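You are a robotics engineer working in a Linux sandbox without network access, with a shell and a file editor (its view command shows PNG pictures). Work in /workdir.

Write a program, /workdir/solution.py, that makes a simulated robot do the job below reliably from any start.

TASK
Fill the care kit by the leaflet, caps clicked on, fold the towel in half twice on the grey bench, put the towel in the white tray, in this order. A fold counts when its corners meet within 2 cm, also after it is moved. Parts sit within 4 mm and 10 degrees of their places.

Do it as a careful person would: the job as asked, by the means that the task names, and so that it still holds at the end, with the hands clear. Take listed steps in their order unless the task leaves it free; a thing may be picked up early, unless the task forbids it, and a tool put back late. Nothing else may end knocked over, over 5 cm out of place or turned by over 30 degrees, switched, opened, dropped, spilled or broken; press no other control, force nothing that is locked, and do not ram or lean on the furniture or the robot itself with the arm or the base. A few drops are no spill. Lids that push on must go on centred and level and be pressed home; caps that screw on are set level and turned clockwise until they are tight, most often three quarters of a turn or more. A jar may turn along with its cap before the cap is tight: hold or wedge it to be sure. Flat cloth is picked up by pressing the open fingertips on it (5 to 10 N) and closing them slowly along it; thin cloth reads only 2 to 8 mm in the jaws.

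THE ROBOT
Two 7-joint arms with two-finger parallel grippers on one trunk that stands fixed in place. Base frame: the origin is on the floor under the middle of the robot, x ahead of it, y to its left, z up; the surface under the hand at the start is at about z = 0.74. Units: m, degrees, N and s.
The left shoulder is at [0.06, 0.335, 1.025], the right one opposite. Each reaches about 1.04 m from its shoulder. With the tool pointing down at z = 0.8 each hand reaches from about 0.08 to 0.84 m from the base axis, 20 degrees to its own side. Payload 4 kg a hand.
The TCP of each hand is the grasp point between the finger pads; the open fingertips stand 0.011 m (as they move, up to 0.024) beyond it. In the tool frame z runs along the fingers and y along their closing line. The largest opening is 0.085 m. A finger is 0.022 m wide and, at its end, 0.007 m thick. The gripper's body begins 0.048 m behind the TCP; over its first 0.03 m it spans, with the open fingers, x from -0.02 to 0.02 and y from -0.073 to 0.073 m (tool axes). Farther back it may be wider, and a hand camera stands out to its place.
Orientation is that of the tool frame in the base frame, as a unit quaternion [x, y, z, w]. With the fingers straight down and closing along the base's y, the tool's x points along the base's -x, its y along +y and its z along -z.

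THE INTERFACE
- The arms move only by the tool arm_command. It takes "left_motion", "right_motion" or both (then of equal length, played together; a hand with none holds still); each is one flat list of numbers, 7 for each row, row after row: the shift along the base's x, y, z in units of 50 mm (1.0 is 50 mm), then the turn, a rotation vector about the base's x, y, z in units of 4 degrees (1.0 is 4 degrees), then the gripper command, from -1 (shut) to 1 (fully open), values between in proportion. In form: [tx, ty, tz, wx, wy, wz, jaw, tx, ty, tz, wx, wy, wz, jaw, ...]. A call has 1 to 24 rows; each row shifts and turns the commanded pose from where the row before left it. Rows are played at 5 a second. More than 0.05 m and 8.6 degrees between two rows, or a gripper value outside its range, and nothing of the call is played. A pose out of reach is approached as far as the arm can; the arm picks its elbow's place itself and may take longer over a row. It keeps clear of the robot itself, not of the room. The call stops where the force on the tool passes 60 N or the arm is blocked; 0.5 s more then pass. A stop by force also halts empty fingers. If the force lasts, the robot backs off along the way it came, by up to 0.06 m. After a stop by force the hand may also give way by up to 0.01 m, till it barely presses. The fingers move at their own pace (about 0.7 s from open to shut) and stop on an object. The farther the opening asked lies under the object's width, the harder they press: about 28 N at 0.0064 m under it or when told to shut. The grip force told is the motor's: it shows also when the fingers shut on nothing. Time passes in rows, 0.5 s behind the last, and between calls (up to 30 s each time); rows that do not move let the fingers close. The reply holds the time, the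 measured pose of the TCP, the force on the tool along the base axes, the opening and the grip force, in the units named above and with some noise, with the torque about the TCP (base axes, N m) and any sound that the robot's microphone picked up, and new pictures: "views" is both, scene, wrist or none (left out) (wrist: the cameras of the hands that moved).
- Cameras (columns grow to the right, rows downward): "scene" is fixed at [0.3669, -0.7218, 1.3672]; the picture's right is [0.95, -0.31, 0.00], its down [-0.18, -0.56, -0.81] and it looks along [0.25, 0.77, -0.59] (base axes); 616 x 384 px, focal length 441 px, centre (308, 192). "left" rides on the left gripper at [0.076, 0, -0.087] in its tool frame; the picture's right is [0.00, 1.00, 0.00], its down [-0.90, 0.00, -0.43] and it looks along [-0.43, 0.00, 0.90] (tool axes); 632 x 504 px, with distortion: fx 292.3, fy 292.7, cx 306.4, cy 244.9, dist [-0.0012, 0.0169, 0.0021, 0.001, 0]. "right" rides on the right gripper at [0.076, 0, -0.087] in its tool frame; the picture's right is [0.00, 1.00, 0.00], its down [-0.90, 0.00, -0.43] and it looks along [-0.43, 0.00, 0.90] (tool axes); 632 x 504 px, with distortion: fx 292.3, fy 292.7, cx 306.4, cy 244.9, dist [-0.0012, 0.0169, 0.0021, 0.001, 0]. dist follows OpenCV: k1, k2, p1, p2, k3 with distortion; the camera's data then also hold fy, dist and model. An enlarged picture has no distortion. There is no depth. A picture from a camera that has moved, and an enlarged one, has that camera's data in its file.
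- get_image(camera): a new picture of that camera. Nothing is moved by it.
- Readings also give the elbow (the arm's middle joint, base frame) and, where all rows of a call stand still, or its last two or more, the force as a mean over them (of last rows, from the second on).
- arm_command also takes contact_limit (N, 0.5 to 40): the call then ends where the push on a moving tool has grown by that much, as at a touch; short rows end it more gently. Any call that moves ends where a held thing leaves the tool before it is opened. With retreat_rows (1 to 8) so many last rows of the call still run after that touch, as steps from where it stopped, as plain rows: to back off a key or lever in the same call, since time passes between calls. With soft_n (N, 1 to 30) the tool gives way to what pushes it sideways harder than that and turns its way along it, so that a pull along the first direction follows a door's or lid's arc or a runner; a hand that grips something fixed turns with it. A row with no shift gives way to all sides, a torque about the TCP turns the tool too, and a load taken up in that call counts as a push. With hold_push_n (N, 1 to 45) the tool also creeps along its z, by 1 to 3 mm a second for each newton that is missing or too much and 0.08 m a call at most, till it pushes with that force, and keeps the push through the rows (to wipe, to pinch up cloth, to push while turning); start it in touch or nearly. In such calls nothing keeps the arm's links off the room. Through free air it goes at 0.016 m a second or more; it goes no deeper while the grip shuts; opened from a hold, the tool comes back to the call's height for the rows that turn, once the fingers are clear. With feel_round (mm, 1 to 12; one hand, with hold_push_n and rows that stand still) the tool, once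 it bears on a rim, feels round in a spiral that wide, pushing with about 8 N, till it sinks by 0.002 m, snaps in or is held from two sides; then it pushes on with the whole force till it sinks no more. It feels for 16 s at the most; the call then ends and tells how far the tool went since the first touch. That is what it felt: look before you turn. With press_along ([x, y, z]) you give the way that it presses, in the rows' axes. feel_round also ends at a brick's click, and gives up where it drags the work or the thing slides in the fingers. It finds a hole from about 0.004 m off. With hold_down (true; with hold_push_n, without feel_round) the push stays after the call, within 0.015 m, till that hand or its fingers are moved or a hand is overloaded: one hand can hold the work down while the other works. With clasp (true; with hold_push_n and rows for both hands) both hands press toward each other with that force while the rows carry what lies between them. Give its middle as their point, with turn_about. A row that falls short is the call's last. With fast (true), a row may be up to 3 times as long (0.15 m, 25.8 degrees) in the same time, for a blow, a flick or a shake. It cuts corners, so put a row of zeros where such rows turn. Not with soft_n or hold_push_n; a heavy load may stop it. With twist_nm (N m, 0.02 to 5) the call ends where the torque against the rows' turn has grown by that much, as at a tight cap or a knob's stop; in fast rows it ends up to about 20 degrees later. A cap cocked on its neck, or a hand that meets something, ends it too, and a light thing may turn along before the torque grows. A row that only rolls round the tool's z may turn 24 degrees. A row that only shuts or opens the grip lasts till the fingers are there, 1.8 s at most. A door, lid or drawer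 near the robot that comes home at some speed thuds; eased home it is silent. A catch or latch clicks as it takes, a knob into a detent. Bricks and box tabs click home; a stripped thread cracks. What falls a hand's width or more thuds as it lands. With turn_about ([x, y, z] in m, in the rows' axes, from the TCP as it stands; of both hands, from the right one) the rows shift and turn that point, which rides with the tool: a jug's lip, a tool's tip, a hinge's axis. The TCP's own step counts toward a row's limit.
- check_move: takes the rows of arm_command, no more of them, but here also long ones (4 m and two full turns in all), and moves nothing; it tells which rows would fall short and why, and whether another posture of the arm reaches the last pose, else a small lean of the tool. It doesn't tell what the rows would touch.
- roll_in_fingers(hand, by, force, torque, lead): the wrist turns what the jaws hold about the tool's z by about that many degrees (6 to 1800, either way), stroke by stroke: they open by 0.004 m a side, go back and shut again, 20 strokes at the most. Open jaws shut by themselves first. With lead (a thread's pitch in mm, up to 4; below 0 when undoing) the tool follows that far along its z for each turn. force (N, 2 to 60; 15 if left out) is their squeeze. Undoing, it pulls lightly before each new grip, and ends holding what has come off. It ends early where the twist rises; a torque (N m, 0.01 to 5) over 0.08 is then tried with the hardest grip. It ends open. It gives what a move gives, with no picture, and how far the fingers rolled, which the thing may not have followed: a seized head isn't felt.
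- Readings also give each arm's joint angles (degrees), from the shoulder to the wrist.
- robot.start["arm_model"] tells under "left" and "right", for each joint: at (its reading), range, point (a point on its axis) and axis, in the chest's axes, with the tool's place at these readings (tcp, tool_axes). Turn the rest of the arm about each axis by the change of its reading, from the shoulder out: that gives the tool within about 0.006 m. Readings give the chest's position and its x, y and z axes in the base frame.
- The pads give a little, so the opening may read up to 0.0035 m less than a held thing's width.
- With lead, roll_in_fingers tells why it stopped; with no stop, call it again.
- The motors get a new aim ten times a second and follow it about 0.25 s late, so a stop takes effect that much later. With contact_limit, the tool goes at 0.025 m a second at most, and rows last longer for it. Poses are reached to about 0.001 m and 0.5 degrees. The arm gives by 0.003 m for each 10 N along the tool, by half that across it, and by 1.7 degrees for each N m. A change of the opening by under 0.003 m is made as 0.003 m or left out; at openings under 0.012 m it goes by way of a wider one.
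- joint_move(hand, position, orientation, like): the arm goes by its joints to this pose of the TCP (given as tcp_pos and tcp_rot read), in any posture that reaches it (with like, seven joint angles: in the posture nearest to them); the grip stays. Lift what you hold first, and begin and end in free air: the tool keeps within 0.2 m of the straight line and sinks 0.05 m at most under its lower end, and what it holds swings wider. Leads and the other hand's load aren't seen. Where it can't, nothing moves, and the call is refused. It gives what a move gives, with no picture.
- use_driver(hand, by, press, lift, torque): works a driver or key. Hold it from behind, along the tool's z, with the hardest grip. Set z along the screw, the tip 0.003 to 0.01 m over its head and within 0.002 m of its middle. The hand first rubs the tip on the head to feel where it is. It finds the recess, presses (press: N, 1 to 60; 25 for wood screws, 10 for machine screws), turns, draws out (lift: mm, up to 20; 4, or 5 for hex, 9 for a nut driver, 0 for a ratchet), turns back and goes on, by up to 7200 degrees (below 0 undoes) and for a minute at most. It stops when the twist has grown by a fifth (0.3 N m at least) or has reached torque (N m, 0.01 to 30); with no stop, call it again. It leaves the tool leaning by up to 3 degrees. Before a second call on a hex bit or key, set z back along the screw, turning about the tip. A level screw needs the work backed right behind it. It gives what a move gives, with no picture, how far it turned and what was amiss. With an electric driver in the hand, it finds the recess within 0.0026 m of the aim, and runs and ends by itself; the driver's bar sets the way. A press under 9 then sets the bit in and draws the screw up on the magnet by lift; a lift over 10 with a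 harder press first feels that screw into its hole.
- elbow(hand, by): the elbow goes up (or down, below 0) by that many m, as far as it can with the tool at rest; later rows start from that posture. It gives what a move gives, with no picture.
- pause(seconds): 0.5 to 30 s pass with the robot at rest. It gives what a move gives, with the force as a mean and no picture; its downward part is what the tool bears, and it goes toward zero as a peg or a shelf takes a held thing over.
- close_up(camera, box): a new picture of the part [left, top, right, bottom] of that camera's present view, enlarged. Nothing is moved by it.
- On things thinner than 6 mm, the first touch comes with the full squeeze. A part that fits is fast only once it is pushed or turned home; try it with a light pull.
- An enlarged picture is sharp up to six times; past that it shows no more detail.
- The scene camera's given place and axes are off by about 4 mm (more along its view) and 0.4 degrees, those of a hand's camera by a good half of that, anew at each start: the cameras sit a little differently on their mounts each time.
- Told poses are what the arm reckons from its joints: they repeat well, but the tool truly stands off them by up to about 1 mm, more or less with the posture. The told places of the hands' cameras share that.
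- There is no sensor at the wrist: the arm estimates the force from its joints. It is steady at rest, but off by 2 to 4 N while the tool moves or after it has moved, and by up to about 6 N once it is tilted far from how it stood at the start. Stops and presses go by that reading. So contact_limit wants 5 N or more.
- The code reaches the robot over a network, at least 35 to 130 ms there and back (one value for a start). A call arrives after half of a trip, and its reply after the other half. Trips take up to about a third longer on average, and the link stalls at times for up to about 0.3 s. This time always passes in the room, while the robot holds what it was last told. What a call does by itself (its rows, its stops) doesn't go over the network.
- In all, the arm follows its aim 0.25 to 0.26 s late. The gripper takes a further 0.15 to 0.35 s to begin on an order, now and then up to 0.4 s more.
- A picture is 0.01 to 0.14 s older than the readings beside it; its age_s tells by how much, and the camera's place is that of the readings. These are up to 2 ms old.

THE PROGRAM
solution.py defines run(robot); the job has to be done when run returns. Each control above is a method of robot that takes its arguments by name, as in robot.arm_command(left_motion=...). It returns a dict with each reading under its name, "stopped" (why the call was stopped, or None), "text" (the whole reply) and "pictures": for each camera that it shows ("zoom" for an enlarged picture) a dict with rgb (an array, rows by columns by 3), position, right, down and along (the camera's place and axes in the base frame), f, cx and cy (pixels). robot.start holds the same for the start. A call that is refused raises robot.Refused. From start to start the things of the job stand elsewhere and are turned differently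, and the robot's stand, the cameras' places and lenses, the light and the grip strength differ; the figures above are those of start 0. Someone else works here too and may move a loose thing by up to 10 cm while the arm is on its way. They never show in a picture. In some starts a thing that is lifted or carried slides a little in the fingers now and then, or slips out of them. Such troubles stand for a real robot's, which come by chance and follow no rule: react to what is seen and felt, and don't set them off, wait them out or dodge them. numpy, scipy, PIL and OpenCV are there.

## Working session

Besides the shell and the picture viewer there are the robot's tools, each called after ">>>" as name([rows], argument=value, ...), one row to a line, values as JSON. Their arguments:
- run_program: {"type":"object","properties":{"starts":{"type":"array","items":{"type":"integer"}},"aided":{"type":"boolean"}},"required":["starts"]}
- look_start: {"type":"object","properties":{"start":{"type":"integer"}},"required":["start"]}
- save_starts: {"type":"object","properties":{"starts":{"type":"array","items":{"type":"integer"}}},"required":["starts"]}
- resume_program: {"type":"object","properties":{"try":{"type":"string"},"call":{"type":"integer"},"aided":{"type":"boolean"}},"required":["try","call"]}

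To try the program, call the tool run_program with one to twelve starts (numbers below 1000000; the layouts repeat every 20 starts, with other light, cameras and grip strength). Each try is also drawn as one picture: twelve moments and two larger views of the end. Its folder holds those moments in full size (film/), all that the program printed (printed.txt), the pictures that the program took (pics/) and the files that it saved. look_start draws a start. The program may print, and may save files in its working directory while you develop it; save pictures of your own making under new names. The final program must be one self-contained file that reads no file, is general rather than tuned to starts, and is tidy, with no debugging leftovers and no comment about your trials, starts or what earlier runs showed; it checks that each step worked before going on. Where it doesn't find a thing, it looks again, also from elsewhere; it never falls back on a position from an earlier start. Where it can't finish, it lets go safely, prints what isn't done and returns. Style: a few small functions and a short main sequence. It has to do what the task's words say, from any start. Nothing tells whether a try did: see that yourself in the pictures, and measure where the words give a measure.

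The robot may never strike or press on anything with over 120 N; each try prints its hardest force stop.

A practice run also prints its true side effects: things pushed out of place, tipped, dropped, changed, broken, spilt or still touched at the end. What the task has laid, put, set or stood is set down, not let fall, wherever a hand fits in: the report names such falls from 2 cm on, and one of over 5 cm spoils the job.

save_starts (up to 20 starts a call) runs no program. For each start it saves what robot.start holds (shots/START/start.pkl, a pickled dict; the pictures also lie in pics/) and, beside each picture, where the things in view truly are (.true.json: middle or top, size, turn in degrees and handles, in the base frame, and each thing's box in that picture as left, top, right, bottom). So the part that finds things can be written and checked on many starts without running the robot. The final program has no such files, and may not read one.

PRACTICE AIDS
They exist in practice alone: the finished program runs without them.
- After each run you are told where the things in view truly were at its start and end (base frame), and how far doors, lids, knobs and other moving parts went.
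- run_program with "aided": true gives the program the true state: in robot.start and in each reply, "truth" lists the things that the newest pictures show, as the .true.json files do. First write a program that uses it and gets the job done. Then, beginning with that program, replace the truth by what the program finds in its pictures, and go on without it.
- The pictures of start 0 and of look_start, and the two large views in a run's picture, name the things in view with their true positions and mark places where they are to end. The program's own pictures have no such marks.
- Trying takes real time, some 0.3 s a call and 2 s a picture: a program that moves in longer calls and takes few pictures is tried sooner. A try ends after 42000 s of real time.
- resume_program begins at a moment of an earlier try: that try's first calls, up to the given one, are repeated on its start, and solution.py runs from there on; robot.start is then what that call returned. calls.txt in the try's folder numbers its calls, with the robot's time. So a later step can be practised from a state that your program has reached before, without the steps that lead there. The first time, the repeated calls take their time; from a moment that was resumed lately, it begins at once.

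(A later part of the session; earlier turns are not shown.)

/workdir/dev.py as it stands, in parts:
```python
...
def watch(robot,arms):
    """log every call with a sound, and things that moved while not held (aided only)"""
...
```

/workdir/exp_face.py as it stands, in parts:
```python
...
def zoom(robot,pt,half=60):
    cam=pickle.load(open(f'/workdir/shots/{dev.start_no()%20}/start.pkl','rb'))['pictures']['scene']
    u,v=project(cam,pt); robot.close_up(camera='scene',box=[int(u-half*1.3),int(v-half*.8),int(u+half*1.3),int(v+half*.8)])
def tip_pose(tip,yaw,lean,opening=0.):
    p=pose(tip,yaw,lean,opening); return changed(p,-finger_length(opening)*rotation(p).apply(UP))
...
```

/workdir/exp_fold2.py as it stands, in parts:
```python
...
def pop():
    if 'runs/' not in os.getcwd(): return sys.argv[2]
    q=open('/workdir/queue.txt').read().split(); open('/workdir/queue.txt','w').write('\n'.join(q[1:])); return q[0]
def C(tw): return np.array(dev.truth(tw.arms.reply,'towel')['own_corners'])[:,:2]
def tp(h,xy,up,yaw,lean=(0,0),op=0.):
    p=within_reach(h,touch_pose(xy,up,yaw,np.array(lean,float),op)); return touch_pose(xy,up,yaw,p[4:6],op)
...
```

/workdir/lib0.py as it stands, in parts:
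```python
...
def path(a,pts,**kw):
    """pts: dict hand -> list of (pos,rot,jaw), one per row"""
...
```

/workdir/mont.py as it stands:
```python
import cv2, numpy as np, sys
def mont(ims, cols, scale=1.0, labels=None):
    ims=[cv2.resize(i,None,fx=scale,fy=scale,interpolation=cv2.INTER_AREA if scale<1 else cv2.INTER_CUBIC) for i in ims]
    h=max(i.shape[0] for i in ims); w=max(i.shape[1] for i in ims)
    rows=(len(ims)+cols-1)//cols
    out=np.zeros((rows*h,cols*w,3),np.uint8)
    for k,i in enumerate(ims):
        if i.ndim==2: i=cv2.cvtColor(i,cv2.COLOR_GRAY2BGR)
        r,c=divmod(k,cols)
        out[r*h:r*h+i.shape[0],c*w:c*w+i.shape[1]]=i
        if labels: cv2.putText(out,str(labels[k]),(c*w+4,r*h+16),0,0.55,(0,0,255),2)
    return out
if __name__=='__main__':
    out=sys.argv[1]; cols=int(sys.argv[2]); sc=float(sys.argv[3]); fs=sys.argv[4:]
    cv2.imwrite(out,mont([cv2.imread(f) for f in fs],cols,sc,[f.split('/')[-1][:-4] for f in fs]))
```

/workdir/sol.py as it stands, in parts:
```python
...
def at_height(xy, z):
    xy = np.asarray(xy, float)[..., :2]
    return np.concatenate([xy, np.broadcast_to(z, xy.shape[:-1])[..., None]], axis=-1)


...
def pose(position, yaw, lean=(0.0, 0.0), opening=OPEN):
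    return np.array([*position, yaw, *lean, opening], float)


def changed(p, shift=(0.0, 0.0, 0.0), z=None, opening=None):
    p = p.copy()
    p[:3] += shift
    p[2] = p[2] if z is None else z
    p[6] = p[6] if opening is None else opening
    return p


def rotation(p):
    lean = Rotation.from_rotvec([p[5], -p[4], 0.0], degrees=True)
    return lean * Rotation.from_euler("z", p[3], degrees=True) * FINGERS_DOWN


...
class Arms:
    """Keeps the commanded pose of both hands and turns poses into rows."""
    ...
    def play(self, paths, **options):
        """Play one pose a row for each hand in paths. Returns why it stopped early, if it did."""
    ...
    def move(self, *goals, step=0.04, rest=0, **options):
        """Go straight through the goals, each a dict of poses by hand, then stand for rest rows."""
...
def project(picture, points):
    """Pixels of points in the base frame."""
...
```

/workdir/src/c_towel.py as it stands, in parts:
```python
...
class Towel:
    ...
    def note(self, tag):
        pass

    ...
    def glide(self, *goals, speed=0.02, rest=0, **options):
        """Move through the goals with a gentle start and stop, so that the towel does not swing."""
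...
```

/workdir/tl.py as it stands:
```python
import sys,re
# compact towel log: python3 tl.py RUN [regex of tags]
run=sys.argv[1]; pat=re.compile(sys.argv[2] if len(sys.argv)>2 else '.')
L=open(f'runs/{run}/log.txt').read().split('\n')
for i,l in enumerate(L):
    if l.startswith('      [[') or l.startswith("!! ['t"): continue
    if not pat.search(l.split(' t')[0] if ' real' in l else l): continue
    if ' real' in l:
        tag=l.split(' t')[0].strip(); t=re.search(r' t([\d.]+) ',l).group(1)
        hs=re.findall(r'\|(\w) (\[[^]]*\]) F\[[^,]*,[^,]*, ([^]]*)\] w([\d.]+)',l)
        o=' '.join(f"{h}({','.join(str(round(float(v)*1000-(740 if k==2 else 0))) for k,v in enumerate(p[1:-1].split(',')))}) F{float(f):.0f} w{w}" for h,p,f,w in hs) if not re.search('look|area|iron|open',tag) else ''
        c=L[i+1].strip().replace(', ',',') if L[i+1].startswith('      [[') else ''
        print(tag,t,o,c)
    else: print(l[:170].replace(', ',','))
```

```bash
cd /workdir && for r in 028_start8 029_start1 030_start1 031_start1; do echo == $r; python3 tl.py $r | cut -c1-200 | head -24; done; cat exp_pat.py
```

```text
== 028_start8
18,60,8,50,18
start 66.6 l(330,116,352) F2 w85.3 r(400,-265,279) F2 w85.3 [[520,246,1],[238,264,2],[243,-34,3],[525,-14,1]] 0.93 0.76
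down 72.1 l(507,233,19) F9 w62.1 r(513,0,20) F6 w61.3 [[521,250,1],[238,264,2],[243,-34,3],[526,-13,1]] 0.94 0.758
shut 81.4 l(508,233,25) F10 w1.9 r(513,-1,25) F8 w2.7 [[538,249,13],[255,262,2],[253,-39,1],[523,-10,5]] 0.85 0.77
lifted 84.5 l(559,230,343) F-1 w1.9 r(560,1,344) F-2 w2.7 [[590,246,332],[535,260,87],[563,1,53],[570,-8,323]] 0.16 1.087
span 0.238
half 90.6 l(380,236,174) F-0 w1.9 r(382,-5,174) F1 w2.7 [[411,251,162],[445,248,8],[512,13,13],[391,-15,154]] 0.41 0.918
back 94.4 l(383,236,74) F0 w1.9 r(450,24,74) F2 w2.7 [[414,252,62],[443,250,8],[512,13,13],[460,15,53]] 0.45 0.818
back 96.6 l(432,238,32) F0 w1.9 r(500,24,32) F1 w2.7 [[462,254,20],[454,249,9],[533,9,13],[510,15,12]] 0.46 0.787
off 101.6 l(431,239,70) F-1 w50.5 r(500,24,70) F1 w50.8 [[466,251,2],[454,249,8],[533,9,13],[518,22,3]] 0.46 0.786
fold1 106.6 l(399,117,352) F-0 w85.3 r(461,-267,281) F0 w85.3 [[466,251,2],[454,249,8],[533,9,13],[518,22,3]] 0.46 0.786
M [ 0.393 -0.032]
!! fell short {'left': [0.406,-0.019,0.805,45.0,9.899,9.899,0.068],'right': [0.513,0.028,0.805,135.0,-9.899,9.899,0.068]}
down 115.2 l(406,-20,19) F6 w68.3 r(513,29,19) F6 w69.1 [[465,252,3],[454,249,8],[533,9,13],[518,21,3]] 0.47 0.785
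!! stopped in row 2 (left hand): the held thing left the tool; the commanded pose is now the measured one {'left': [0.406,-0.019,0.762,45.0,9.899,9.899,0.0],'right
shut 117.9 l(406,-21,22) F4 w54.3 r(514,29,22) F3 w58.3 [[465,253,2],[453,250,8],[535,12,14],[521,24,3]] 0.46 0.786
!! fell short {'left': [0.413,-0.049,1.085,45.0,9.899,9.899,0.0],'right': [0.527,-0.049,1.085,135.0,-9.899,9.899,0.0]}
lifted 123.9 l(408,-30,166) F2 w0.0 r(520,-3,182) F-0 w0.0 [[465,253,3],[453,250,8],[536,11,13],[521,23,3]] 0.47 0.786
!! fell short {'left': [0.37,-0.049,1.085,45.0,9.899,9.899,0.0],'right': [0.57,-0.049,1.085,135.0,-9.899,9.899,0.0]}
span 0.116
!! fell short {'left': [0.408,0.131,0.915,45.0,9.899,9.899,0.0],'right': [0.532,0.131,0.915,135.0,-9.899,9.899,0.0]}
half 126.6 l(403,-33,194) F-1 w0.0 r(528,-12,213) F-0 w0.0 [[465,253,3],[453,250,8],[536,11,13],[521,23,3]] 0.47 0.786
   corner left []
back 134.4 l(328,312,76) F-0 w0.0 r(445,310,76) F-0 w0.0 [[465,253,3],[453,250,8],[536,11,13],[521,23,3]] 0.47 0.786
== 029_start1
start 89.3 l(443,106,351) F-1 w83.6 r(442,-251,278) F-0 w83.1 [[599,319,4],[308,304,1],[325,16,16],[590,34,2]] 0.96 0.756
pat 97.9 l(320,294,25) F19 w0.0 r(337,30,26) F8 w0.0 [[599,319,4],[304,304,1],[322,11,1],[590,34,2]] 0.97 0.756
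off 98.9 l(321,293,62) F-1 w0.0 r(336,28,61) F-2 w0.0 [[599,319,4],[305,304,1],[321,10,10],[590,34,2]] 0.97 0.756
pat 101.8 l(344,294,25) F12 w0.0 r(360,29,26) F8 w0.0 [[599,319,4],[305,305,1],[322,9,11],[590,34,2]] 0.97 0.756
off 102.8 l(343,293,62) F-1 w0.0 r(360,28,61) F-1 w0.0 [[599,319,4],[305,304,1],[320,10,10],[590,34,2]] 0.98 0.756
pat 105.7 l(334,266,25) F15 w0.0 r(350,57,25) F8 w0.0 [[599,319,4],[304,305,1],[321,14,16],[590,34,2]] 0.98 0.756
off 106.7 l(334,265,62) F-0 w0.0 r(350,56,62) F-2 w0.0 [[599,319,4],[304,305,1],[319,10,11],[590,34,2]] 0.98 0.756
down 114.5 l(586,308,19) F6 w60.4 r(578,48,20) F5 w60.4 [[599,319,4],[304,305,1],[319,10,11],[598,36,3]] 0.98 0.753
shut 119.3 l(586,309,24) F7 w2.7 r(578,48,26) F6 w10.0 [[589,312,2],[314,298,1],[338,0,9],[575,45,24]] 0.87 0.765
lifted 122.3 l(499,308,365) F-1 w2.7 r(499,47,365) F-1 w10.0 [[502,310,343],[479,328,112],[517,36,88],[496,44,363]] 0.18 1.103
== 030_start1
fast
span 0.275
hung 127.7 l(560,316,305) F0 w2.7 r(560,40,304) F-2 w10.0 [[563,318,282],[532,329,50],[563,35,25],[557,37,302]] 0.13 1.042
half 129.6 l(380,316,159) F0 w2.7 r(380,40,159) F-1 w10.0 [[382,318,137],[412,330,10],[474,40,1],[377,36,157]] 0.4 0.897
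back 132.4 l(359,320,116) F0 w2.7 r(416,52,116) F-1 w10.0 [[361,323,94],[416,335,10],[469,43,1],[414,48,114]] 0.46 0.854
back 134.4 l(395,324,61) F1 w2.7 r(445,54,60) F0 w10.0 [[397,327,39],[416,335,10],[469,43,1],[443,51,58]] 0.45 0.798
back 136.0 l(399,324,34) F0 w2.7 r(450,54,34) F-0 w10.0 [[401,327,12],[417,332,10],[465,38,1],[447,51,33]] 0.44 0.773
off 139.6 l(399,325,72) F-1 w49.6 r(449,54,71) F-2 w50.0 [[397,322,2],[421,327,10],[458,31,1],[461,42,26]] 0.45 0.773
== 031_start1
slow
span 0.275
hung 127.7 l(560,316,305) F0 w2.7 r(560,40,304) F-2 w10.0 [[563,318,282],[532,329,50],[563,35,25],[557,37,302]] 0.13 1.042
half 131.4 l(380,316,160) F2 w2.7 r(380,40,159) F-1 w10.0 [[383,319,138],[418,330,10],[484,41,1],[377,37,158]] 0.41 0.898
back 134.2 l(364,320,115) F1 w2.7 r(427,52,116) F-1 w10.0 [[367,323,93],[423,334,10],[479,43,1],[424,49,114]] 0.47 0.854
back 136.2 l(402,324,60) F1 w2.7 r(455,54,60) F-1 w10.0 [[404,326,38],[423,334,10],[480,43,1],[453,51,58]] 0.45 0.798
back 137.8 l(407,324,35) F1 w2.7 r(460,54,34) F-1 w10.0 [[409,326,13],[424,333,10],[481,42,1],[458,51,32]] 0.45 0.772
off 141.4 l(406,325,72) F-1 w49.6 r(461,53,71) F-2 w50.0 [[399,320,3],[425,332,9],[480,42,1],[484,56,26]] 0.45 0.773
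import sys; sys.path.insert(0,'/workdir')
from exp_fold2 import *
def run(robot):
  try:
    arms=Arms(robot); dev.watch(robot,arms); tw=Towel(arms,[0.39,0.11]); tw.note('start'); c=C(tw); X=np.array([1.,0]); Y=np.array([0,1.])
    tip={'left':c[1],'right':c[2]}; yaw={'left':250,'right':200}
    def shots():
        arms.move({'left':within_reach('left',view_pose('left',at_height(tip['left']+[0.02,-0.02],0.745),0.17,270,-15,14)),'right':within_reach('right',view_pose('right',at_height(tip['right']+[0.02,0.02],0.745),0.17,130,-15,14))},step=0.05,rest=1,views='wrist')
    shots()
    for k,(a,b) in enumerate(((0.012,0.012),(0.035,0.012),(0.025,0.04))):
        P={h:tp(h,tip[h]+a*X-SIDE[h]*b*Y,-0.003,yaw[h]) for h in HANDS}
        arms.move({h:changed(p,0.04*UP) for h,p in P.items()},step=0.04,rest=2); arms.move({h:changed(p,0.015*UP) for h,p in P.items()},P,step=0.015,rest=3); tw.note('pat')
        arms.move({h:changed(p,0.04*UP) for h,p in P.items()},step=0.02); tw.note('off')
    shots(); c=C(tw)
    d={h:unit(X+SIDE[h]*Y) for h in HANDS}; YY={'left':225,'right':135}; L={h:(0,0) for h in HANDS}; S={'left':c[0]-0.018*d['left'],'right':c[3]-0.018*d['right']}
    grab(tw,S,YY,L,X,0.06,7,0,0.)
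    tw.glide({h:changed(p,0.05*UP) for h,p in arms.pose.items()},{h:tp(h,S[h]*[0,1]+[0.5,0],0.34,YY[h]) for h in HANDS},speed=0.04); tw.note('lifted')
    snap(robot,[0.5,0.16,0.9],95)
  except robot.Refused as e: dev.log('REFUSED',e)
SCENE=dev.loadpic('/workdir/runs/019_start1/pics/000_scene.png')
def snap(robot,xyz,half=45):
    u=project(SCENE,np.array(xyz)); robot.close_up(camera='scene',box=[int(u[0]-half*1.6),max(int(u[1]-half),0),int(u[0]+half*1.6),int(u[1]+half)])
```

```bash
cd /workdir && cat exp_rel.py; for r in 032_start8 033_start8 035_start10; do echo == $r; python3 tl.py $r | cut -c1-200 | head -30; done; sed -n 30,40p runs/019_start8/calls.txt | cut -c1-150
```

```text
import sys; sys.path.insert(0,'/workdir')
from exp_fold2 import *
def zoom(robot,pt,half=45):
    cam=pickle.load(open('/workdir/shots/8/start.pkl','rb'))['pictures']['scene']
    u,v=project(cam,pt); robot.close_up(camera='scene',box=[int(u-half*1.3),int(v-half*.8),int(u+half*1.3),int(v+half*.8)])
import pickle
def run(robot):
  try:
    arms=Arms(robot); dev.watch(robot,arms); tw=Towel(arms,[0.39,0.11]); v=pop(); dev.log(v); X=np.array([1.,0])
    up,lean,wide,back=[float(a) for a in v.split(',')]
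    for h in HANDS: arms.pose[h][6]=0.
    tipxy={h:(arms.pose[h][:3]+finger_length(0.)*rotation(arms.pose[h]).apply(UP))[:2] for h in HANDS}
    arms.move({h:tp(h,tipxy[h],up/1000,arms.pose[h][3],(lean,0)) for h in HANDS},step=0.01,rest=2,views='wrist'); tw.note('held')
    pt=at_height(tipxy['right'],0.755); zoom(robot,pt)
    arms.move({h:changed(arms.pose[h],[-back/1000,0,0],opening=wide/1000) for h in HANDS},rest=2); tw.note('open')
    zoom(robot,pt)
    arms.move({h:changed(arms.pose[h],0.05*UP) for h in HANDS},step=0.025,views='wrist'); tw.note('off')
    zoom(robot,pt)
  except robot.Refused as e: dev.log('REFUSED',e)
== 032_start8
20,0,60,0
held 92.2 l(532,227,44) F1 w1.9 r(526,-26,45) F0 w2.7 [[540,258,32],[549,250,13],[550,-48,14],[526,-42,20]] 0.5 0.775
open 94.4  [[557,255,8],[555,249,7],[553,-48,12],[543,-43,3]] 0.52 0.756
off 95.6 l(531,227,94) F-0 w59.9 r(525,-26,95) F1 w59.7 [[557,255,8],[555,249,7],[553,-48,12],[543,-43,3]] 0.52 0.756
== 033_start8
8,25,60,0
held 92.9 l(521,227,34) F-1 w1.9 r(516,-27,34) F0 w2.7 [[530,259,26],[550,249,14],[552,-48,14],[526,-42,12]] 0.51 0.766
open 95.3  [[531,260,11],[534,249,13],[539,-49,13],[530,-41,3]] 0.52 0.755
off 96.7 l(521,227,83) F0 w59.9 r(516,-27,83) F-0 w59.7 [[535,259,9],[536,249,12],[539,-48,13],[530,-41,3]] 0.52 0.755
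== 035_start10
45,30,35,18,24
start 105.7 l(390,66,353) F0 w85.1 r(453,-315,280) F-0 w85.1 [[538,196,3],[544,196,2],[558,-100,2],[556,-96,5]] 0.5 0.767
press 111.0 l(477,136,13) F7 w85.6 r(453,-315,280) F0 w85.1 [[548,195,15],[542,197,3],[556,-99,2],[554,-96,4]] 0.5 0.763
dragged 113.6 l(477,230,13) F5 w85.6 r(453,-315,280) F0 w85.1 [[552,285,15],[545,286,-6],[540,-12,2],[538,-9,4]] 0.49 0.763
under 121.1 l(505,256,7) F0 w61.6 r(453,-315,280) F-0 w85.1 [[558,286,-1],[545,275,-20],[540,-12,2],[538,-8,4]] 0.5 0.763
gripped 124.0 l(505,272,36) F-0 w2.9 r(453,-315,280) F-0 w85.1 [[564,282,15],[541,278,24],[540,-12,2],[538,-8,4]] 0.5 0.769
top 127.2 l(499,126,132) F1 w2.9 r(453,-315,280) F-0 w85.1 [[561,120,128],[538,130,125],[540,-12,2],[538,-8,4]] 0.33 0.868
over 130.4 l(494,1,37) F1 w2.9 r(453,-315,280) F-0 w85.1 [[550,-16,19],[533,7,34],[540,-12,1],[538,-8,5]] 0.27 0.775
off 134.2 l(494,-22,130) F0 w17.6 r(453,-315,280) F-0 w85.1 [[554,-16,19],[530,-7,24],[540,-12,1],[538,-8,4]] 0.27 0.774
fold2 136.2 l(432,66,351) F1 w85.1 r(494,-315,280) F-0 w85.1 [[554,-16,19],[530,-7,24],[540,-12,1],[538,-8,4]] 0.27 0.774
30 85.3 s get_image
31 85.5 s get_image
32 88.3 s arm_command
33 88.5 s get_image
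34 88.6 s get_image
35 90.7 s arm_command
36 92.4 s arm_command
37 94.0 s arm_command
38 98.3 s arm_command
39 102.6 s arm_command
40 104.5 s arm_command
```

```bash
cd /workdir && python3 - <<'E'
import pickle,glob,numpy as np,cv2,sol
ims=[]
for f in sorted(glob.glob('runs/034_*/snap_*.pkl')):
    d=pickle.load(open(f,'rb'))
    if d['tag']!='f1' or not d['truth']: continue
    z=d['zoom']; im=z['rgb'].copy()
    for c in d['truth']['own_corners']:
        u=sol.project(z,np.array(c)); 
        if abs(u).max()<3000: cv2.circle(im,(int(u[0]),int(u[1])),5,(0,0,255),1)
    ims.append(cv2.resize(im,(320,256),interpolation=cv2.INTER_AREA))
print(len(ims),z['rgb'].shape)
ims=ims[:20]
while len(ims)%5: ims.append(ims[0]*0)
cv2.imwrite('viz/a.png',np.vstack([np.hstack(ims[i:i+5]) for i in range(0,len(ims),5)])[:,:,::-1])
E
```

```text
24 (504, 632, 3)
```

View /workdir/viz/a.png

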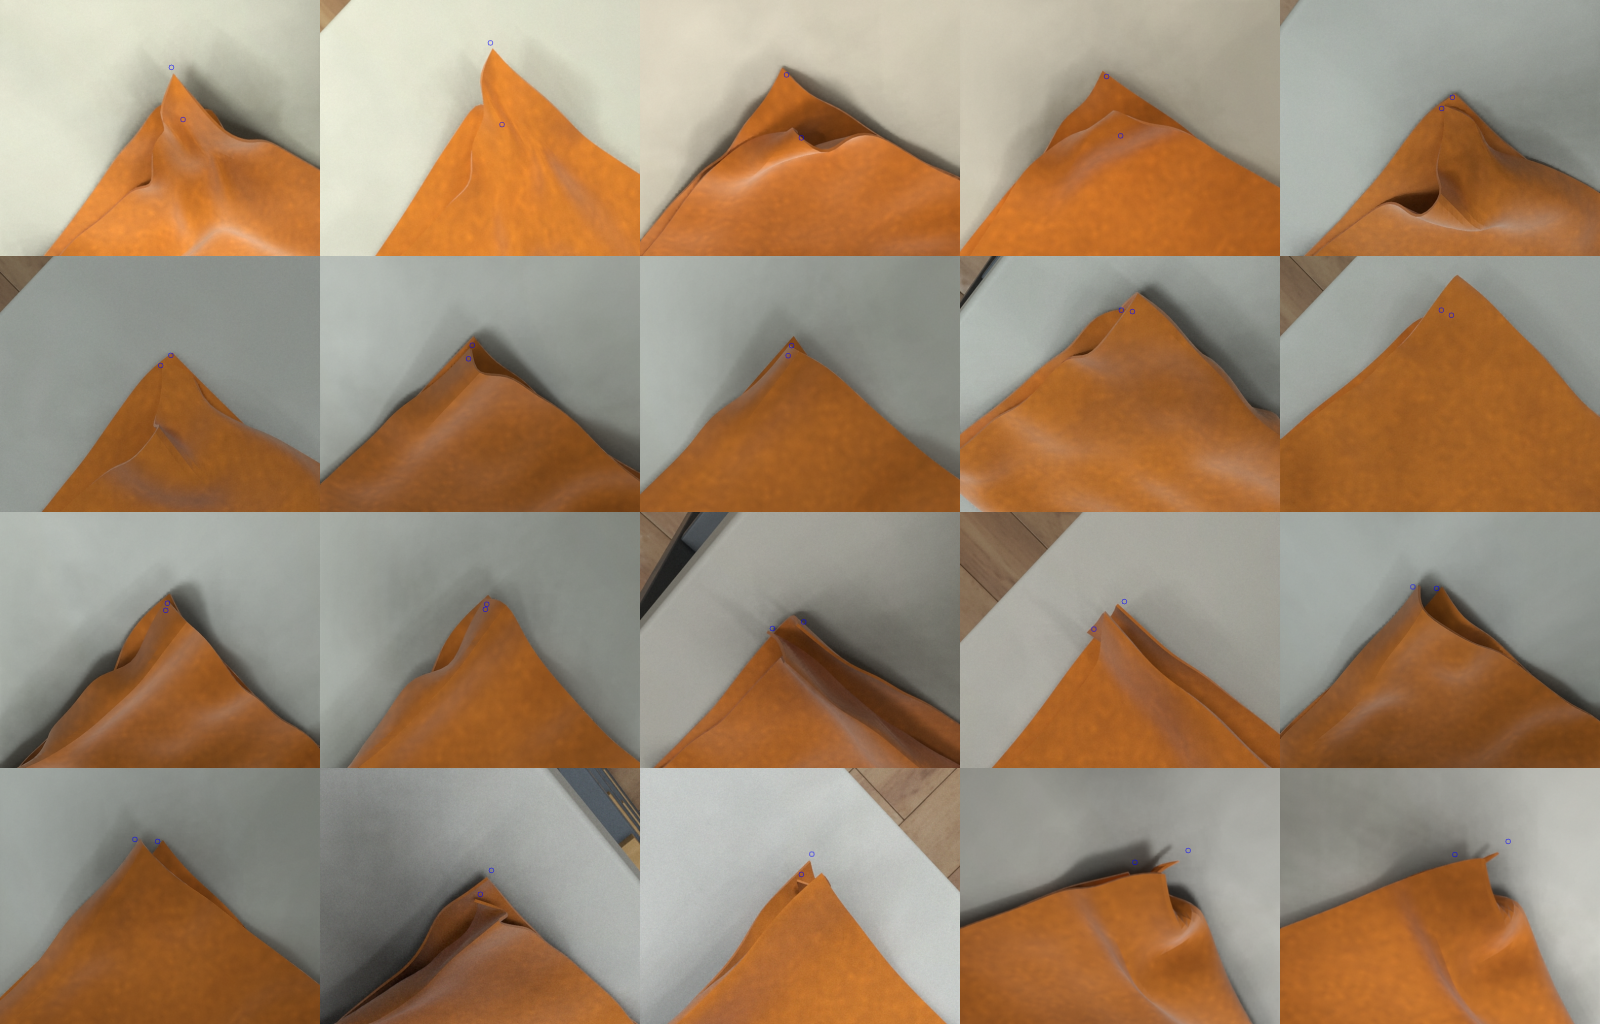

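```bash
cd /workdir && python3 tl.py 034_start10 | sed -n '1,60p' | cut -c1-200 | grep -n -E "back|laid|open|half|FOLD|span|shut" | head -24; sed -n 28,46p runs/034_start10/calls.txt | cut -c1-100 | tr '\n' ';'
```

```text
5:shut 16.6 l(506,-37,25) F7 w10.8 r(329,-96,27) F10 w6.4 [[504,-38,2],[443,28,1],[304,-56,1],[380,-104,1]] 0.24 0.828
7:span 0.272
8:laid 29.2 l(522,204,37) F2 w8.8 r(522,-68,36) F-0 w3.5 [[511,207,1],[282,118,5],[396,-151,1],[554,-39,1]] 0.74 0.771
9:open 32.5  [[504,224,1],[283,118,5],[396,-151,1],[555,-43,1]] 0.75 0.771
13:shut 47.0 l(327,118,25) F11 w11.2 r(424,-115,26) F12 w6.8 [[507,225,1],[317,132,2],[430,-135,2],[555,-43,1]] 0.67 0.771
15:span 0.262
16:laid 57.8 l(263,198,38) F1 w11.7 r(264,-65,37) F-1 w2.9 [[517,225,4],[258,214,15],[263,-85,13],[519,-60,1]] 0.9 0.769
17:open 61.1  [[517,226,4],[223,213,1],[236,-82,2],[518,-60,1]] 0.97 0.751
23:shut 76.4 l(481,212,26) F7 w3.3 r(482,-48,26) F8 w7.3 [[480,222,6],[227,215,1],[236,-81,1],[485,-59,1]] 0.92 0.755
25:span 0.278
26:half 85.3 l(354,205,148) F1 w2.0 r(353,-73,148) F-1 w2.4 [[354,214,128],[555,196,4],[544,-98,12],[354,-83,126]] 0.71 0.88
29:back 88.3 l(487,184,118) F1 w2.0 r(485,-82,119) F-0 w2.4 [[487,192,99],[544,196,4],[554,-100,10],[486,-92,97]] 0.48 0.851
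32:back 90.7 l(520,183,42) F1 w2.0 r(530,-83,42) F0 w2.4 [[519,192,23],[544,196,4],[553,-100,12],[531,-94,20]] 0.48 0.774
33:laid 90.7 l(520,183,42) F1 w2.0 r(530,-83,42) F0 w2.4 [[519,192,23],[544,196,4],[553,-100,12],[531,-94,20]] 0.48 0.774
34:open 94.0  [[538,196,3],[544,196,2],[558,-100,2],[556,-96,5]] 0.5 0.767
36:FOLD1 area 0.0413 105.7  [[538,196,3],[544,196,2],[558,-100,2],[556,-96,5]] 0.5 0.767
41:shut 115.5 l(540,-41,27) F8 w9.7 r(436,-56,28) F8 w4.0 [[537,191,3],[540,192,1],[539,-39,13],[527,-42,12]] 0.41 0.771
43:span 0.115
44:half 124.6 l(516,99,133) F2 w9.2 r(387,99,132) F-0 w4.0 [[558,-72,5],[369,-82,3],[430,45,11],[496,97,122]] 0.43 0.878
47:back 127.4 l(506,-5,108) F1 w9.2 r(378,-24,107) F-0 w4.0 [[558,-68,4],[369,-83,2],[424,38,4],[486,-10,97]] 0.34 0.854
50:back 129.6 l(508,-42,48) F2 w9.2 r(381,-61,47) F0 w4.0 [[558,-68,4],[366,-86,2],[424,35,9],[488,-47,36]] 0.32 0.793
51:laid 129.6 l(508,-42,48) F2 w9.2 r(381,-61,47) F0 w4.0 [[558,-68,4],[366,-86,2],[424,35,9],[488,-47,36]] 0.32 0.793
52:open 133.3  [[559,-68,3],[330,-117,1],[425,36,9],[485,-72,11]] 0.36 0.769
53:FOLD2 area 0.0301 135.9  [[559,-68,3],[330,-117,1],[425,36,9],[485,-72,11]] 0.36 0.769
28 76.4 s arm_command;29 79.3 s arm_command;30 80.9 s arm_command;31 85.3 s arm_command;32 88.3 s arm_command;33 90.7 s arm_command;34 92.5 s arm_command;35 94.0 s arm_command;36 96.4 s arm_command;37 96.5 s close_up;38 98.2 s arm_command;39 98.3 s close_up;40 100.7 s arm_command;41 100.7 s close_up;42 102.3 s arm_command;43 102.3 s close_up;44 105.7 s arm_command;45 108.7 s arm_command;46 110.1 s arm_command;
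```

```bash
cd /workdir && cat > exp_rel2.py <<'E'
import sys; sys.path.insert(0,'/workdir')
from exp_face import *
def heel(Q,up,yaw,on,tilt,op):
    t=np.radians(tilt); c=at_height(on*np.cos(t),np.sin(t))
    return tip_pose(at_height(Q,BENCH_Z+up+0.007*abs(np.sin(t)))+c*op/2,yaw,tilt*on,op)
def run(robot):
  try:
    arms=Arms(robot); dev.watch(robot,arms); tw=Towel(arms,[0.39,0.11]); v=pop(); dev.log(v); on=np.array([1.,0])
    tilt,up,wide,n=[float(a) for a in v.split(',')]; up/=1000; wide/=1000; n=int(n)
    for h in HANDS: arms.pose[h][6]=0.
    c=C(tw); Q={'left':np.array([c[1][0]-0.041,arms.pose['left'][1]]),'right':np.array([c[2][0]-0.041,arms.pose['right'][1]])}; Y={h:arms.pose[h][3] for h in HANDS}
    arms.move({h:heel(Q[h],0.03,Y[h],on,tilt,0.) for h in HANDS},{h:heel(Q[h],up,Y[h],on,tilt,0.) for h in HANDS},step=0.01,rest=1,views='wrist'); tw.note('held')
    pt=at_height(Q['right']+0.02*on,0.755); zoom(robot,pt,35)
    ops=wide*np.clip(np.arange(-1,n+2)/n,0,1)
    arms.play({h:[changed(heel(Q[h],up,Y[h],on,tilt,a),[0,0.0006*(k%2),0],opening=b) for k,(a,b) in enumerate(zip(ops,ops[1:]))] for h in HANDS},views='wrist'); tw.note('open')
    zoom(robot,pt,35)
    arms.move({h:changed(arms.pose[h],0.05*UP) for h in HANDS},step=0.015,views='wrist'); tw.note('off')
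    zoom(robot,pt,35)
    for d in (0.004,0.02):
        P={h:tp(h,Q[h]+d*on+SIDE[h]*np.array([0,0.005]),0.0,Y[h]) for h in HANDS}
        arms.move({h:changed(p,0.04*UP) for h,p in P.items()},rest=2); arms.move(P,step=0.01,rest=2); tw.note('pat')
        arms.move({h:changed(p,0.05*UP) for h,p in P.items()},step=0.025,views='wrist'); tw.note('off')
        zoom(robot,pt,35)
  except robot.Refused as e: dev.log('REFUSED',e)
E
cp exp_rel2.py solution.py; printf '35,6,60,6\n35,-0.5,60,6\n0,0,50,6\n' > queue.txt; cat fake.py | head -50
```

```text
"""Kinematic stand-in for smoke tests: python3 fake.py START"""
import sys,os,pickle,json,runpy,numpy as np,copy
from scipy.spatial.transform import Rotation as R
class Fake:
    class Refused(Exception): pass
    def __init__(s,n):
        s.start=pickle.load(open(f'/workdir/shots/{n}/start.pkl','rb'))
        s.start['truth']=[t for c in('scene','left','right') for t in json.load(open(f'/workdir/shots/{n}/pics/000_{c}.true.json'))['things']]
        s.r={k:v for k,v in s.start.items() if k!='arm_model'}; s.r['stopped']=None; s.n=0
    def arm_command(s,**k):
        r=dict(s.r); s.n+=1
        for h in('left','right'):
            if h+'_motion' not in k: continue
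            rows=np.array(k[h+'_motion']).reshape(-1,7); assert 1<=len(rows)<=24
            lim=3 if k.get('fast') else 1
            p=np.array(r[h+'_tcp_pos']); q=R.from_quat(r[h+'_tcp_rot'])
            for w in rows:
                assert np.linalg.norm(w[:3])<=lim*1.0001 and np.linalg.norm(w[3:6])*4<=lim*8.6 and abs(w[6])<=1,w
                p=p+w[:3]*.05; q=R.from_rotvec(w[3:6]*4,degrees=True)*q
            r[h+'_tcp_pos']=p.round(4).tolist(); r[h+'_tcp_rot']=q.as_quat().tolist(); r[h+'_gripper_width']=max((w[6]+1)/2*.085,.003)
        r['t']+=len(rows)*.2+.5; s.r=r; return r
    def pause(s,seconds): return s.r
    def elbow(s,**k): return s.r
    def get_image(s,camera): return {'pictures':{camera:s.start['pictures'][camera]},'truth':s.start['truth'],'text':''}
    def close_up(s,camera,box): return {'pictures':{'zoom':s.start['pictures'][camera]},'truth':s.start['truth'],'text':''}
if __name__=='__main__':
    n=int(sys.argv[1]); os.makedirs(f'/tmp/fake_start{n}',exist_ok=True); os.chdir(f'/tmp/fake_start{n}')
    f=Fake(n); runpy.run_path('/workdir/solution.py')['run'](f); print('calls',f.n,'t',f.r['t'])
```

>>> resume_program(try="034_start10", call=33, aided=true)

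```text
start 10: the program ran to its end; ended at 111 s after 14 calls; force stops 0; side effects: none; picture: runs/037_start10/film.png
truly, at the start (base frame, m): white tray middle [0.36, -0.478, 0.751], turned 17.0 degrees; lens mist bottle middle [0.416, -0.457, 0.781], turned 17.0 degrees; black dust blower middle [0.308, -0.492, 0.79], turned 17.0 degrees; anti-fog dropper middle [0.32, -0.551, 0.774], turned 17.0 degrees; seal grease pot middle [0.377, -0.533, 0.761], turned 17.0 degrees; purple lens brush middle [0.434, -0.516, 0.773], turned 17.0 degrees; yellow swab tube middle [0.366, -0.472, 0.775], turned 17.0 degrees; blue mist cap middle [0.33, -0.606, 0.756], turned 17.0 degrees; green dropper cap middle [0.458, -0.567, 0.754], turned 17.0 degrees; orange grease lid middle [0.375, -0.593, 0.749], turned 17.0 degrees; purple brush cap middle [0.42, -0.579, 0.757], turned 17.0 degrees; towel middle [0.396, -0.045, 0.769], its own corners [[0.502, -0.066, 0.744], [0.443, 0.029, 0.741], [0.315, -0.055, 0.741], [0.375, -0.122, 0.741]], 28% lying open; grey bench top [0.598, -0.386, 0.74], turned 90.0 degrees; white tray top [0.376, -0.531, 0.744], turned 17.0 degrees; teal t-shirt middle [0.607, -0.906, 0.772], its own corners (two of the hem, then the upper outer ends) [[0.593, -0.821, 0.742], [0.611, -0.898, 0.741], [0.509, -0.954, 0.741], [0.681, -0.849, 0.741]], the middle of its top edge [0.579, -0.996, 0.742], 21% lying open; care kit leaflet middle [0.721, -0.254, 0.873], turned -98.0 degrees
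truly, at the end (base frame, m): white tray middle [0.36, -0.478, 0.751], turned 17.0 degrees; lens mist bottle middle [0.416, -0.457, 0.781], turned 17.0 degrees; black dust blower middle [0.308, -0.492, 0.79], turned 17.0 degrees; anti-fog dropper middle [0.32, -0.551, 0.774], turned 17.0 degrees; seal grease pot middle [0.377, -0.533, 0.761], turned 17.0 degrees; purple lens brush middle [0.434, -0.516, 0.773], turned 17.0 degrees; yellow swab tube middle [0.366, -0.472, 0.775], turned 17.0 degrees; blue mist cap middle [0.33, -0.606, 0.756], turned 17.0 degrees; green dropper cap middle [0.458, -0.567, 0.754], turned 17.0 degrees; orange grease lid middle [0.375, -0.593, 0.749], turned 17.0 degrees; purple brush cap middle [0.42, -0.579, 0.757], turned 17.0 degrees; towel middle [0.485, 0.042, 0.744], its own corners [[0.519, 0.195, 0.743], [0.539, 0.197, 0.744], [0.556, -0.101, 0.741], [0.553, -0.096, 0.743]], 49% lying open; grey bench top [0.598, -0.386, 0.74], turned 90.0 degrees; white tray top [0.376, -0.531, 0.744], turned 17.0 degrees; care kit leaflet middle [0.721, -0.254, 0.873], turned -98.0 degrees
```

```bash
cd /workdir; python3 tl.py 037_start10 | cut -c1-200; python3 mont.py viz/a.png 5 0.5 $(ls runs/037_start10/pics/*zoom*.png | tail -5)
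```

```text
35,6,60,6
held 93.4 l(489,183,30) F2 w2.0 r(498,-84,30) F-0 w2.4 [[500,192,14],[544,195,4],[552,-100,13],[511,-94,13]] 0.48 0.78
open 100.5  [[514,192,3],[539,196,4],[556,-101,1],[551,-96,4]] 0.48 0.765
off 101.9 l(518,183,93) F-1 w60.7 r(525,-83,93) F-1 w60.5 [[513,192,3],[539,196,4],[556,-101,1],[551,-96,4]] 0.48 0.768
pat 105.9 l(507,187,26) F5 w0.0 r(516,-88,26) F3 w0.0 [[513,192,1],[539,196,4],[556,-101,1],[551,-96,4]] 0.48 0.763
off 106.8 l(507,188,75) F0 w0.0 r(516,-88,75) F0 w0.0 [[519,194,3],[539,196,4],[555,-101,2],[551,-96,4]] 0.48 0.766
pat 109.8 l(524,188,26) F7 w0.0 r(532,-88,26) F3 w0.0 [[519,193,1],[539,197,3],[556,-101,1],[552,-96,2]] 0.49 0.77
off 110.8 l(524,188,75) F1 w0.0 r(532,-88,75) F-1 w0.0 [[519,195,3],[539,197,4],[556,-101,1],[553,-96,3]] 0.49 0.768
```

View /workdir/viz/a.png

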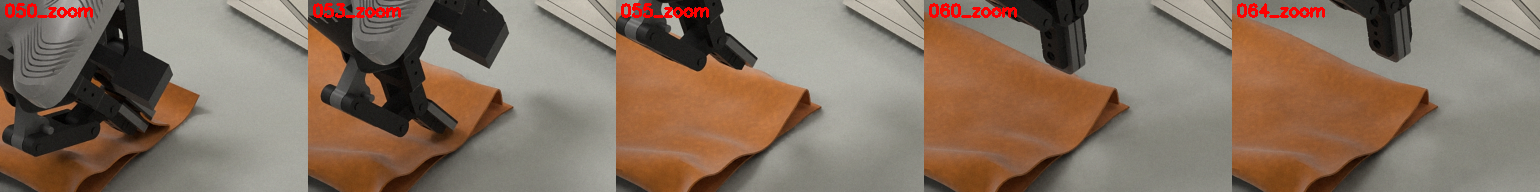

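```bash
cd /workdir && cat > exp_flap.py <<'E'
import sys; sys.path.insert(0,'/workdir')
from exp_face import *
def run(robot):
  try:
    arms=Arms(robot); dev.watch(robot,arms); tw=Towel(arms,[0.39,0.11]); v=pop(); dev.log(v); on=np.array([1.,0])
    up,wide,shift,tilt,land=[float(a) for a in v.split(',')]; up/=1000; wide/=1000; shift/=1000; land/=1000
    for h in HANDS: arms.pose[h][6]=0.
    Y={h:arms.pose[h][3] for h in HANDS}; Q={h:np.array([0.285,arms.pose[h][1]]) for h in HANDS}
    tw.glide({h:tp(h,Q[h]+0.03*on,0.06,Y[h]) for h in HANDS},{h:tp(h,Q[h],up,Y[h]) for h in HANDS},rest=1,views='wrist'); tw.note('laid')
    pt=at_height(Q['right'],0.755); zoom(robot,pt,35)
    arms.move({h:changed(arms.pose[h],opening=wide) for h in HANDS},rest=1)
    arms.move({h:changed(arms.pose[h],0.05*UP) for h in HANDS},step=0.025,rest=1,views='wrist'); tw.note('open'); zoom(robot,pt,35)
    G={h:Q[h]-shift*on for h in HANDS}
    arms.move({h:changed(tp(h,G[h],0.05,Y[h]),opening=0.05) for h in HANDS},{h:changed(tp(h,G[h],0.003,Y[h]),opening=0.05) for h in HANDS},step=0.02,rest=1); tw.note('down'); zoom(robot,pt,35)
    arms.move({h:changed(arms.pose[h],opening=0.) for h in HANDS},rest=2,views='wrist'); tw.note('shut'); zoom(robot,pt,35)
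    c=C(tw); B={'left':c[1],'right':c[2]}; inset={'left':c[0][1]-G['left'][1],'right':c[3][1]-G['right'][1]}
    E={h:B[h]-land*on-[0,inset[h]] for h in HANDS}
    W=[]
    for phi in list(range(15,171,15))+[180]:
        k=(1-np.cos(np.radians(phi)))/2; tl=np.interp(phi,[60,150],[0,tilt])
        W.append({h:tip_pose(at_height(G[h]+(E[h]-G[h])*k,BENCH_Z+max(0.47*np.linalg.norm(E[h]-G[h])*np.sin(np.radians(phi)),0.012)),Y[h],-tl*on) for h in HANDS})
    tw.glide(*W,rest=1,views='wrist'); tw.note('over'); pt=at_height(E['right'],0.755); zoom(robot,pt,35)
    P={h:changed(arms.pose[h],opening=0.014) for h in HANDS}; ax={h:rotation(P[h]).apply(UP) for h in HANDS}
    arms.move(P); arms.move({h:changed(P[h],-0.04*ax[h]) for h in HANDS},{h:changed(P[h],-0.04*ax[h]+0.05*UP) for h in HANDS},step=0.015,rest=1,views='wrist'); tw.note('off'); zoom(robot,pt,35)
  except robot.Refused as e: dev.log('REFUSED',e)
E
cp exp_flap.py solution.py; printf '4,60,21,45,21\n' > queue.txt
```

```text
(no output)
```

>>> resume_program(try="034_start10", call=31, aided=true)

```text
start 10: the program ran to its end; ended at 102 s after 14 calls; force stops 0; side effects: none; picture: runs/038_start10/film.png
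truly, at the start (base frame, m): white tray middle [0.36, -0.478, 0.751], turned 17.0 degrees; lens mist bottle middle [0.416, -0.457, 0.781], turned 17.0 degrees; black dust blower middle [0.308, -0.492, 0.79], turned 17.0 degrees; anti-fog dropper middle [0.32, -0.551, 0.774], turned 17.0 degrees; seal grease pot middle [0.377, -0.533, 0.761], turned 17.0 degrees; purple lens brush middle [0.434, -0.516, 0.773], turned 17.0 degrees; yellow swab tube middle [0.366, -0.472, 0.775], turned 17.0 degrees; blue mist cap middle [0.33, -0.606, 0.756], turned 17.0 degrees; green dropper cap middle [0.458, -0.567, 0.754], turned 17.0 degrees; orange grease lid middle [0.375, -0.593, 0.749], turned 17.0 degrees; purple brush cap middle [0.42, -0.579, 0.757], turned 17.0 degrees; towel middle [0.396, -0.045, 0.769], its own corners [[0.502, -0.066, 0.744], [0.443, 0.029, 0.741], [0.315, -0.055, 0.741], [0.375, -0.122, 0.741]], 28% lying open; grey bench top [0.598, -0.386, 0.74], turned 90.0 degrees; white tray top [0.376, -0.531, 0.744], turned 17.0 degrees; teal t-shirt middle [0.607, -0.906, 0.772], its own corners (two of the hem, then the upper outer ends) [[0.593, -0.821, 0.742], [0.611, -0.898, 0.741], [0.509, -0.954, 0.741], [0.681, -0.849, 0.741]], the middle of its top edge [0.579, -0.996, 0.742], 21% lying open; care kit leaflet middle [0.721, -0.254, 0.873], turned -98.0 degrees
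truly, at the end (base frame, m): white tray middle [0.36, -0.478, 0.751], turned 17.0 degrees; lens mist bottle middle [0.416, -0.457, 0.781], turned 17.0 degrees; black dust blower middle [0.308, -0.492, 0.79], turned 17.0 degrees; anti-fog dropper middle [0.32, -0.551, 0.774], turned 17.0 degrees; seal grease pot middle [0.377, -0.533, 0.761], turned 17.0 degrees; purple lens brush middle [0.434, -0.516, 0.773], turned 17.0 degrees; yellow swab tube middle [0.366, -0.472, 0.775], turned 17.0 degrees; blue mist cap middle [0.33, -0.606, 0.756], turned 17.0 degrees; green dropper cap middle [0.458, -0.567, 0.754], turned 17.0 degrees; orange grease lid middle [0.375, -0.593, 0.749], turned 17.0 degrees; purple brush cap middle [0.42, -0.579, 0.757], turned 17.0 degrees; towel middle [0.479, 0.044, 0.743], its own corners [[0.571, 0.188, 0.741], [0.545, 0.196, 0.741], [0.545, -0.099, 0.746], [0.532, -0.107, 0.744]], 53% lying open; grey bench top [0.598, -0.386, 0.74], turned 90.0 degrees; white tray top [0.376, -0.531, 0.744], turned 17.0 degrees; care kit leaflet middle [0.721, -0.254, 0.873], turned -98.0 degrees
```

```bash
cd /workdir && python3 tl.py 038_start10 | cut -c1-200; python3 mont.py viz/a.png 3 0.8 $(ls runs/038_start10/pics/*zoom*.png | tail -6)
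```

```text
4,60,21,45,21
laid 88.1 l(285,206,28) F1 w2.0 r(285,-72,29) F2 w2.9 [[285,215,9],[548,198,4],[539,-101,11],[286,-83,7]] 0.91 0.761
open 91.1  [[256,208,14],[548,198,4],[539,-101,11],[267,-83,15]] 0.99 0.755
down 92.9 l(265,205,28) F1 w50.4 r(264,-73,27) F0 w49.9 [[256,208,14],[548,198,4],[539,-101,11],[267,-83,15]] 0.99 0.755
shut 94.9 l(265,205,28) F1 w1.5 r(264,-72,27) F0 w1.5 [[264,209,13],[548,198,4],[539,-101,12],[264,-83,15]] 0.99 0.755
!! fell short {'left': [0.544,0.194,0.769,269.919,-45.0,-0.0,0.0],'right': [0.535,-0.09,0.769,89.838,-45.0,-0.0,0.0]}
over 99.8 l(529,196,74) F1 w1.5 r(517,-90,77) F-1 w1.5 [[519,199,64],[545,197,4],[541,-100,10],[509,-100,69]] 0.5 0.809
!! fell short {'left': [0.557,0.196,0.892,270.088,-45.047,-0.034,0.014],'right': [0.544,-0.09,0.896,89.65,-44.205,-0.197,0.014]}
off 102.4 l(538,196,84) F1 w13.6 r(522,-90,82) F-2 w13.6 [[571,188,1],[545,196,1],[545,-99,6],[532,-107,4]] 0.53 0.757
```

View /workdir/viz/a.png

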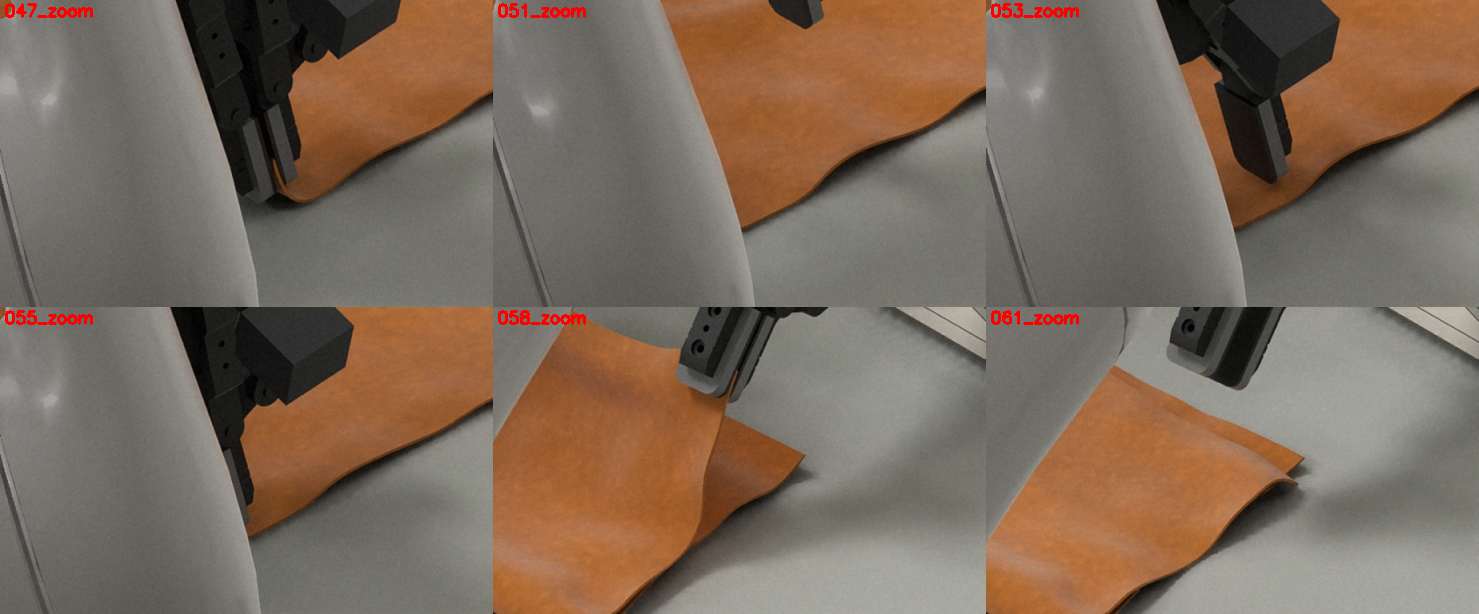

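```bash
cd /workdir && cat exp_reach.py
```

```text
import sys; sys.path.insert(0,'/workdir')
from exp_face import *
def rows(a,b,n=6):
    out=[];last=a
    for p in np.linspace(a,b,n+1)[1:]:
        out+=[*(p[:3]-last[:3])/0.05,*(rotation(p)*rotation(last).inv()).as_rotvec(degrees=True)/4,0.]; last=p
    return [float(v) for v in out]
def run(robot):
    arms=Arms(robot); arms.move({'left':pose([0.42,0.5,1.05],180),'right':pose([0.4,-0.2,1.0],180)},step=0.05)
    for xf in(0.202,0.252,0.302):
      for y in(-0.08,0.0,0.08,0.16):
        o=[]
        for yaw in(270,90):
         for tilt,side in((45,0),(35,0),(35,25),(45,25),(35,45)):
            t=np.radians(tilt); R=Rotation.from_rotvec([0,-tilt,0],degrees=True)*Rotation.from_rotvec([side,0,0],degrees=True)*Rotation.from_euler('z',yaw,degrees=True)*FINGERS_DOWN
            ax=R.apply(UP); lean=unit(ax[:2])*np.degrees(np.arccos(-ax[2])); rest=rotation(pose(UP,0.,lean)).inv()*R; yw=yaw+wrap(-bearing(rest.apply([1.,0,0]))-yaw)
            g=tip_pose(np.array([xf-0.02,y,0.73]),yw,lean,0.06); a=arms.pose['right']; m=changed(g,0.12*UP)
            r=robot.check_move(right_motion=rows(a,m)+rows(m,g,3)); tx=r['text']
            if len(o)==0 and y==0.0: dev.log(tx[:300].replace('\n',' '))
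            import re
            o.append('ok' if 'short' not in tx or 'no row' in tx.lower() else 'X:'+re.sub(r'\s+',' ',tx)[:0]); open('full.txt','a').write(f'{xf} {y} {yaw} {tilt} {side} {tx[:400]}'.replace('\n',' ')+'\n')
        dev.log(xf,y,o)
```

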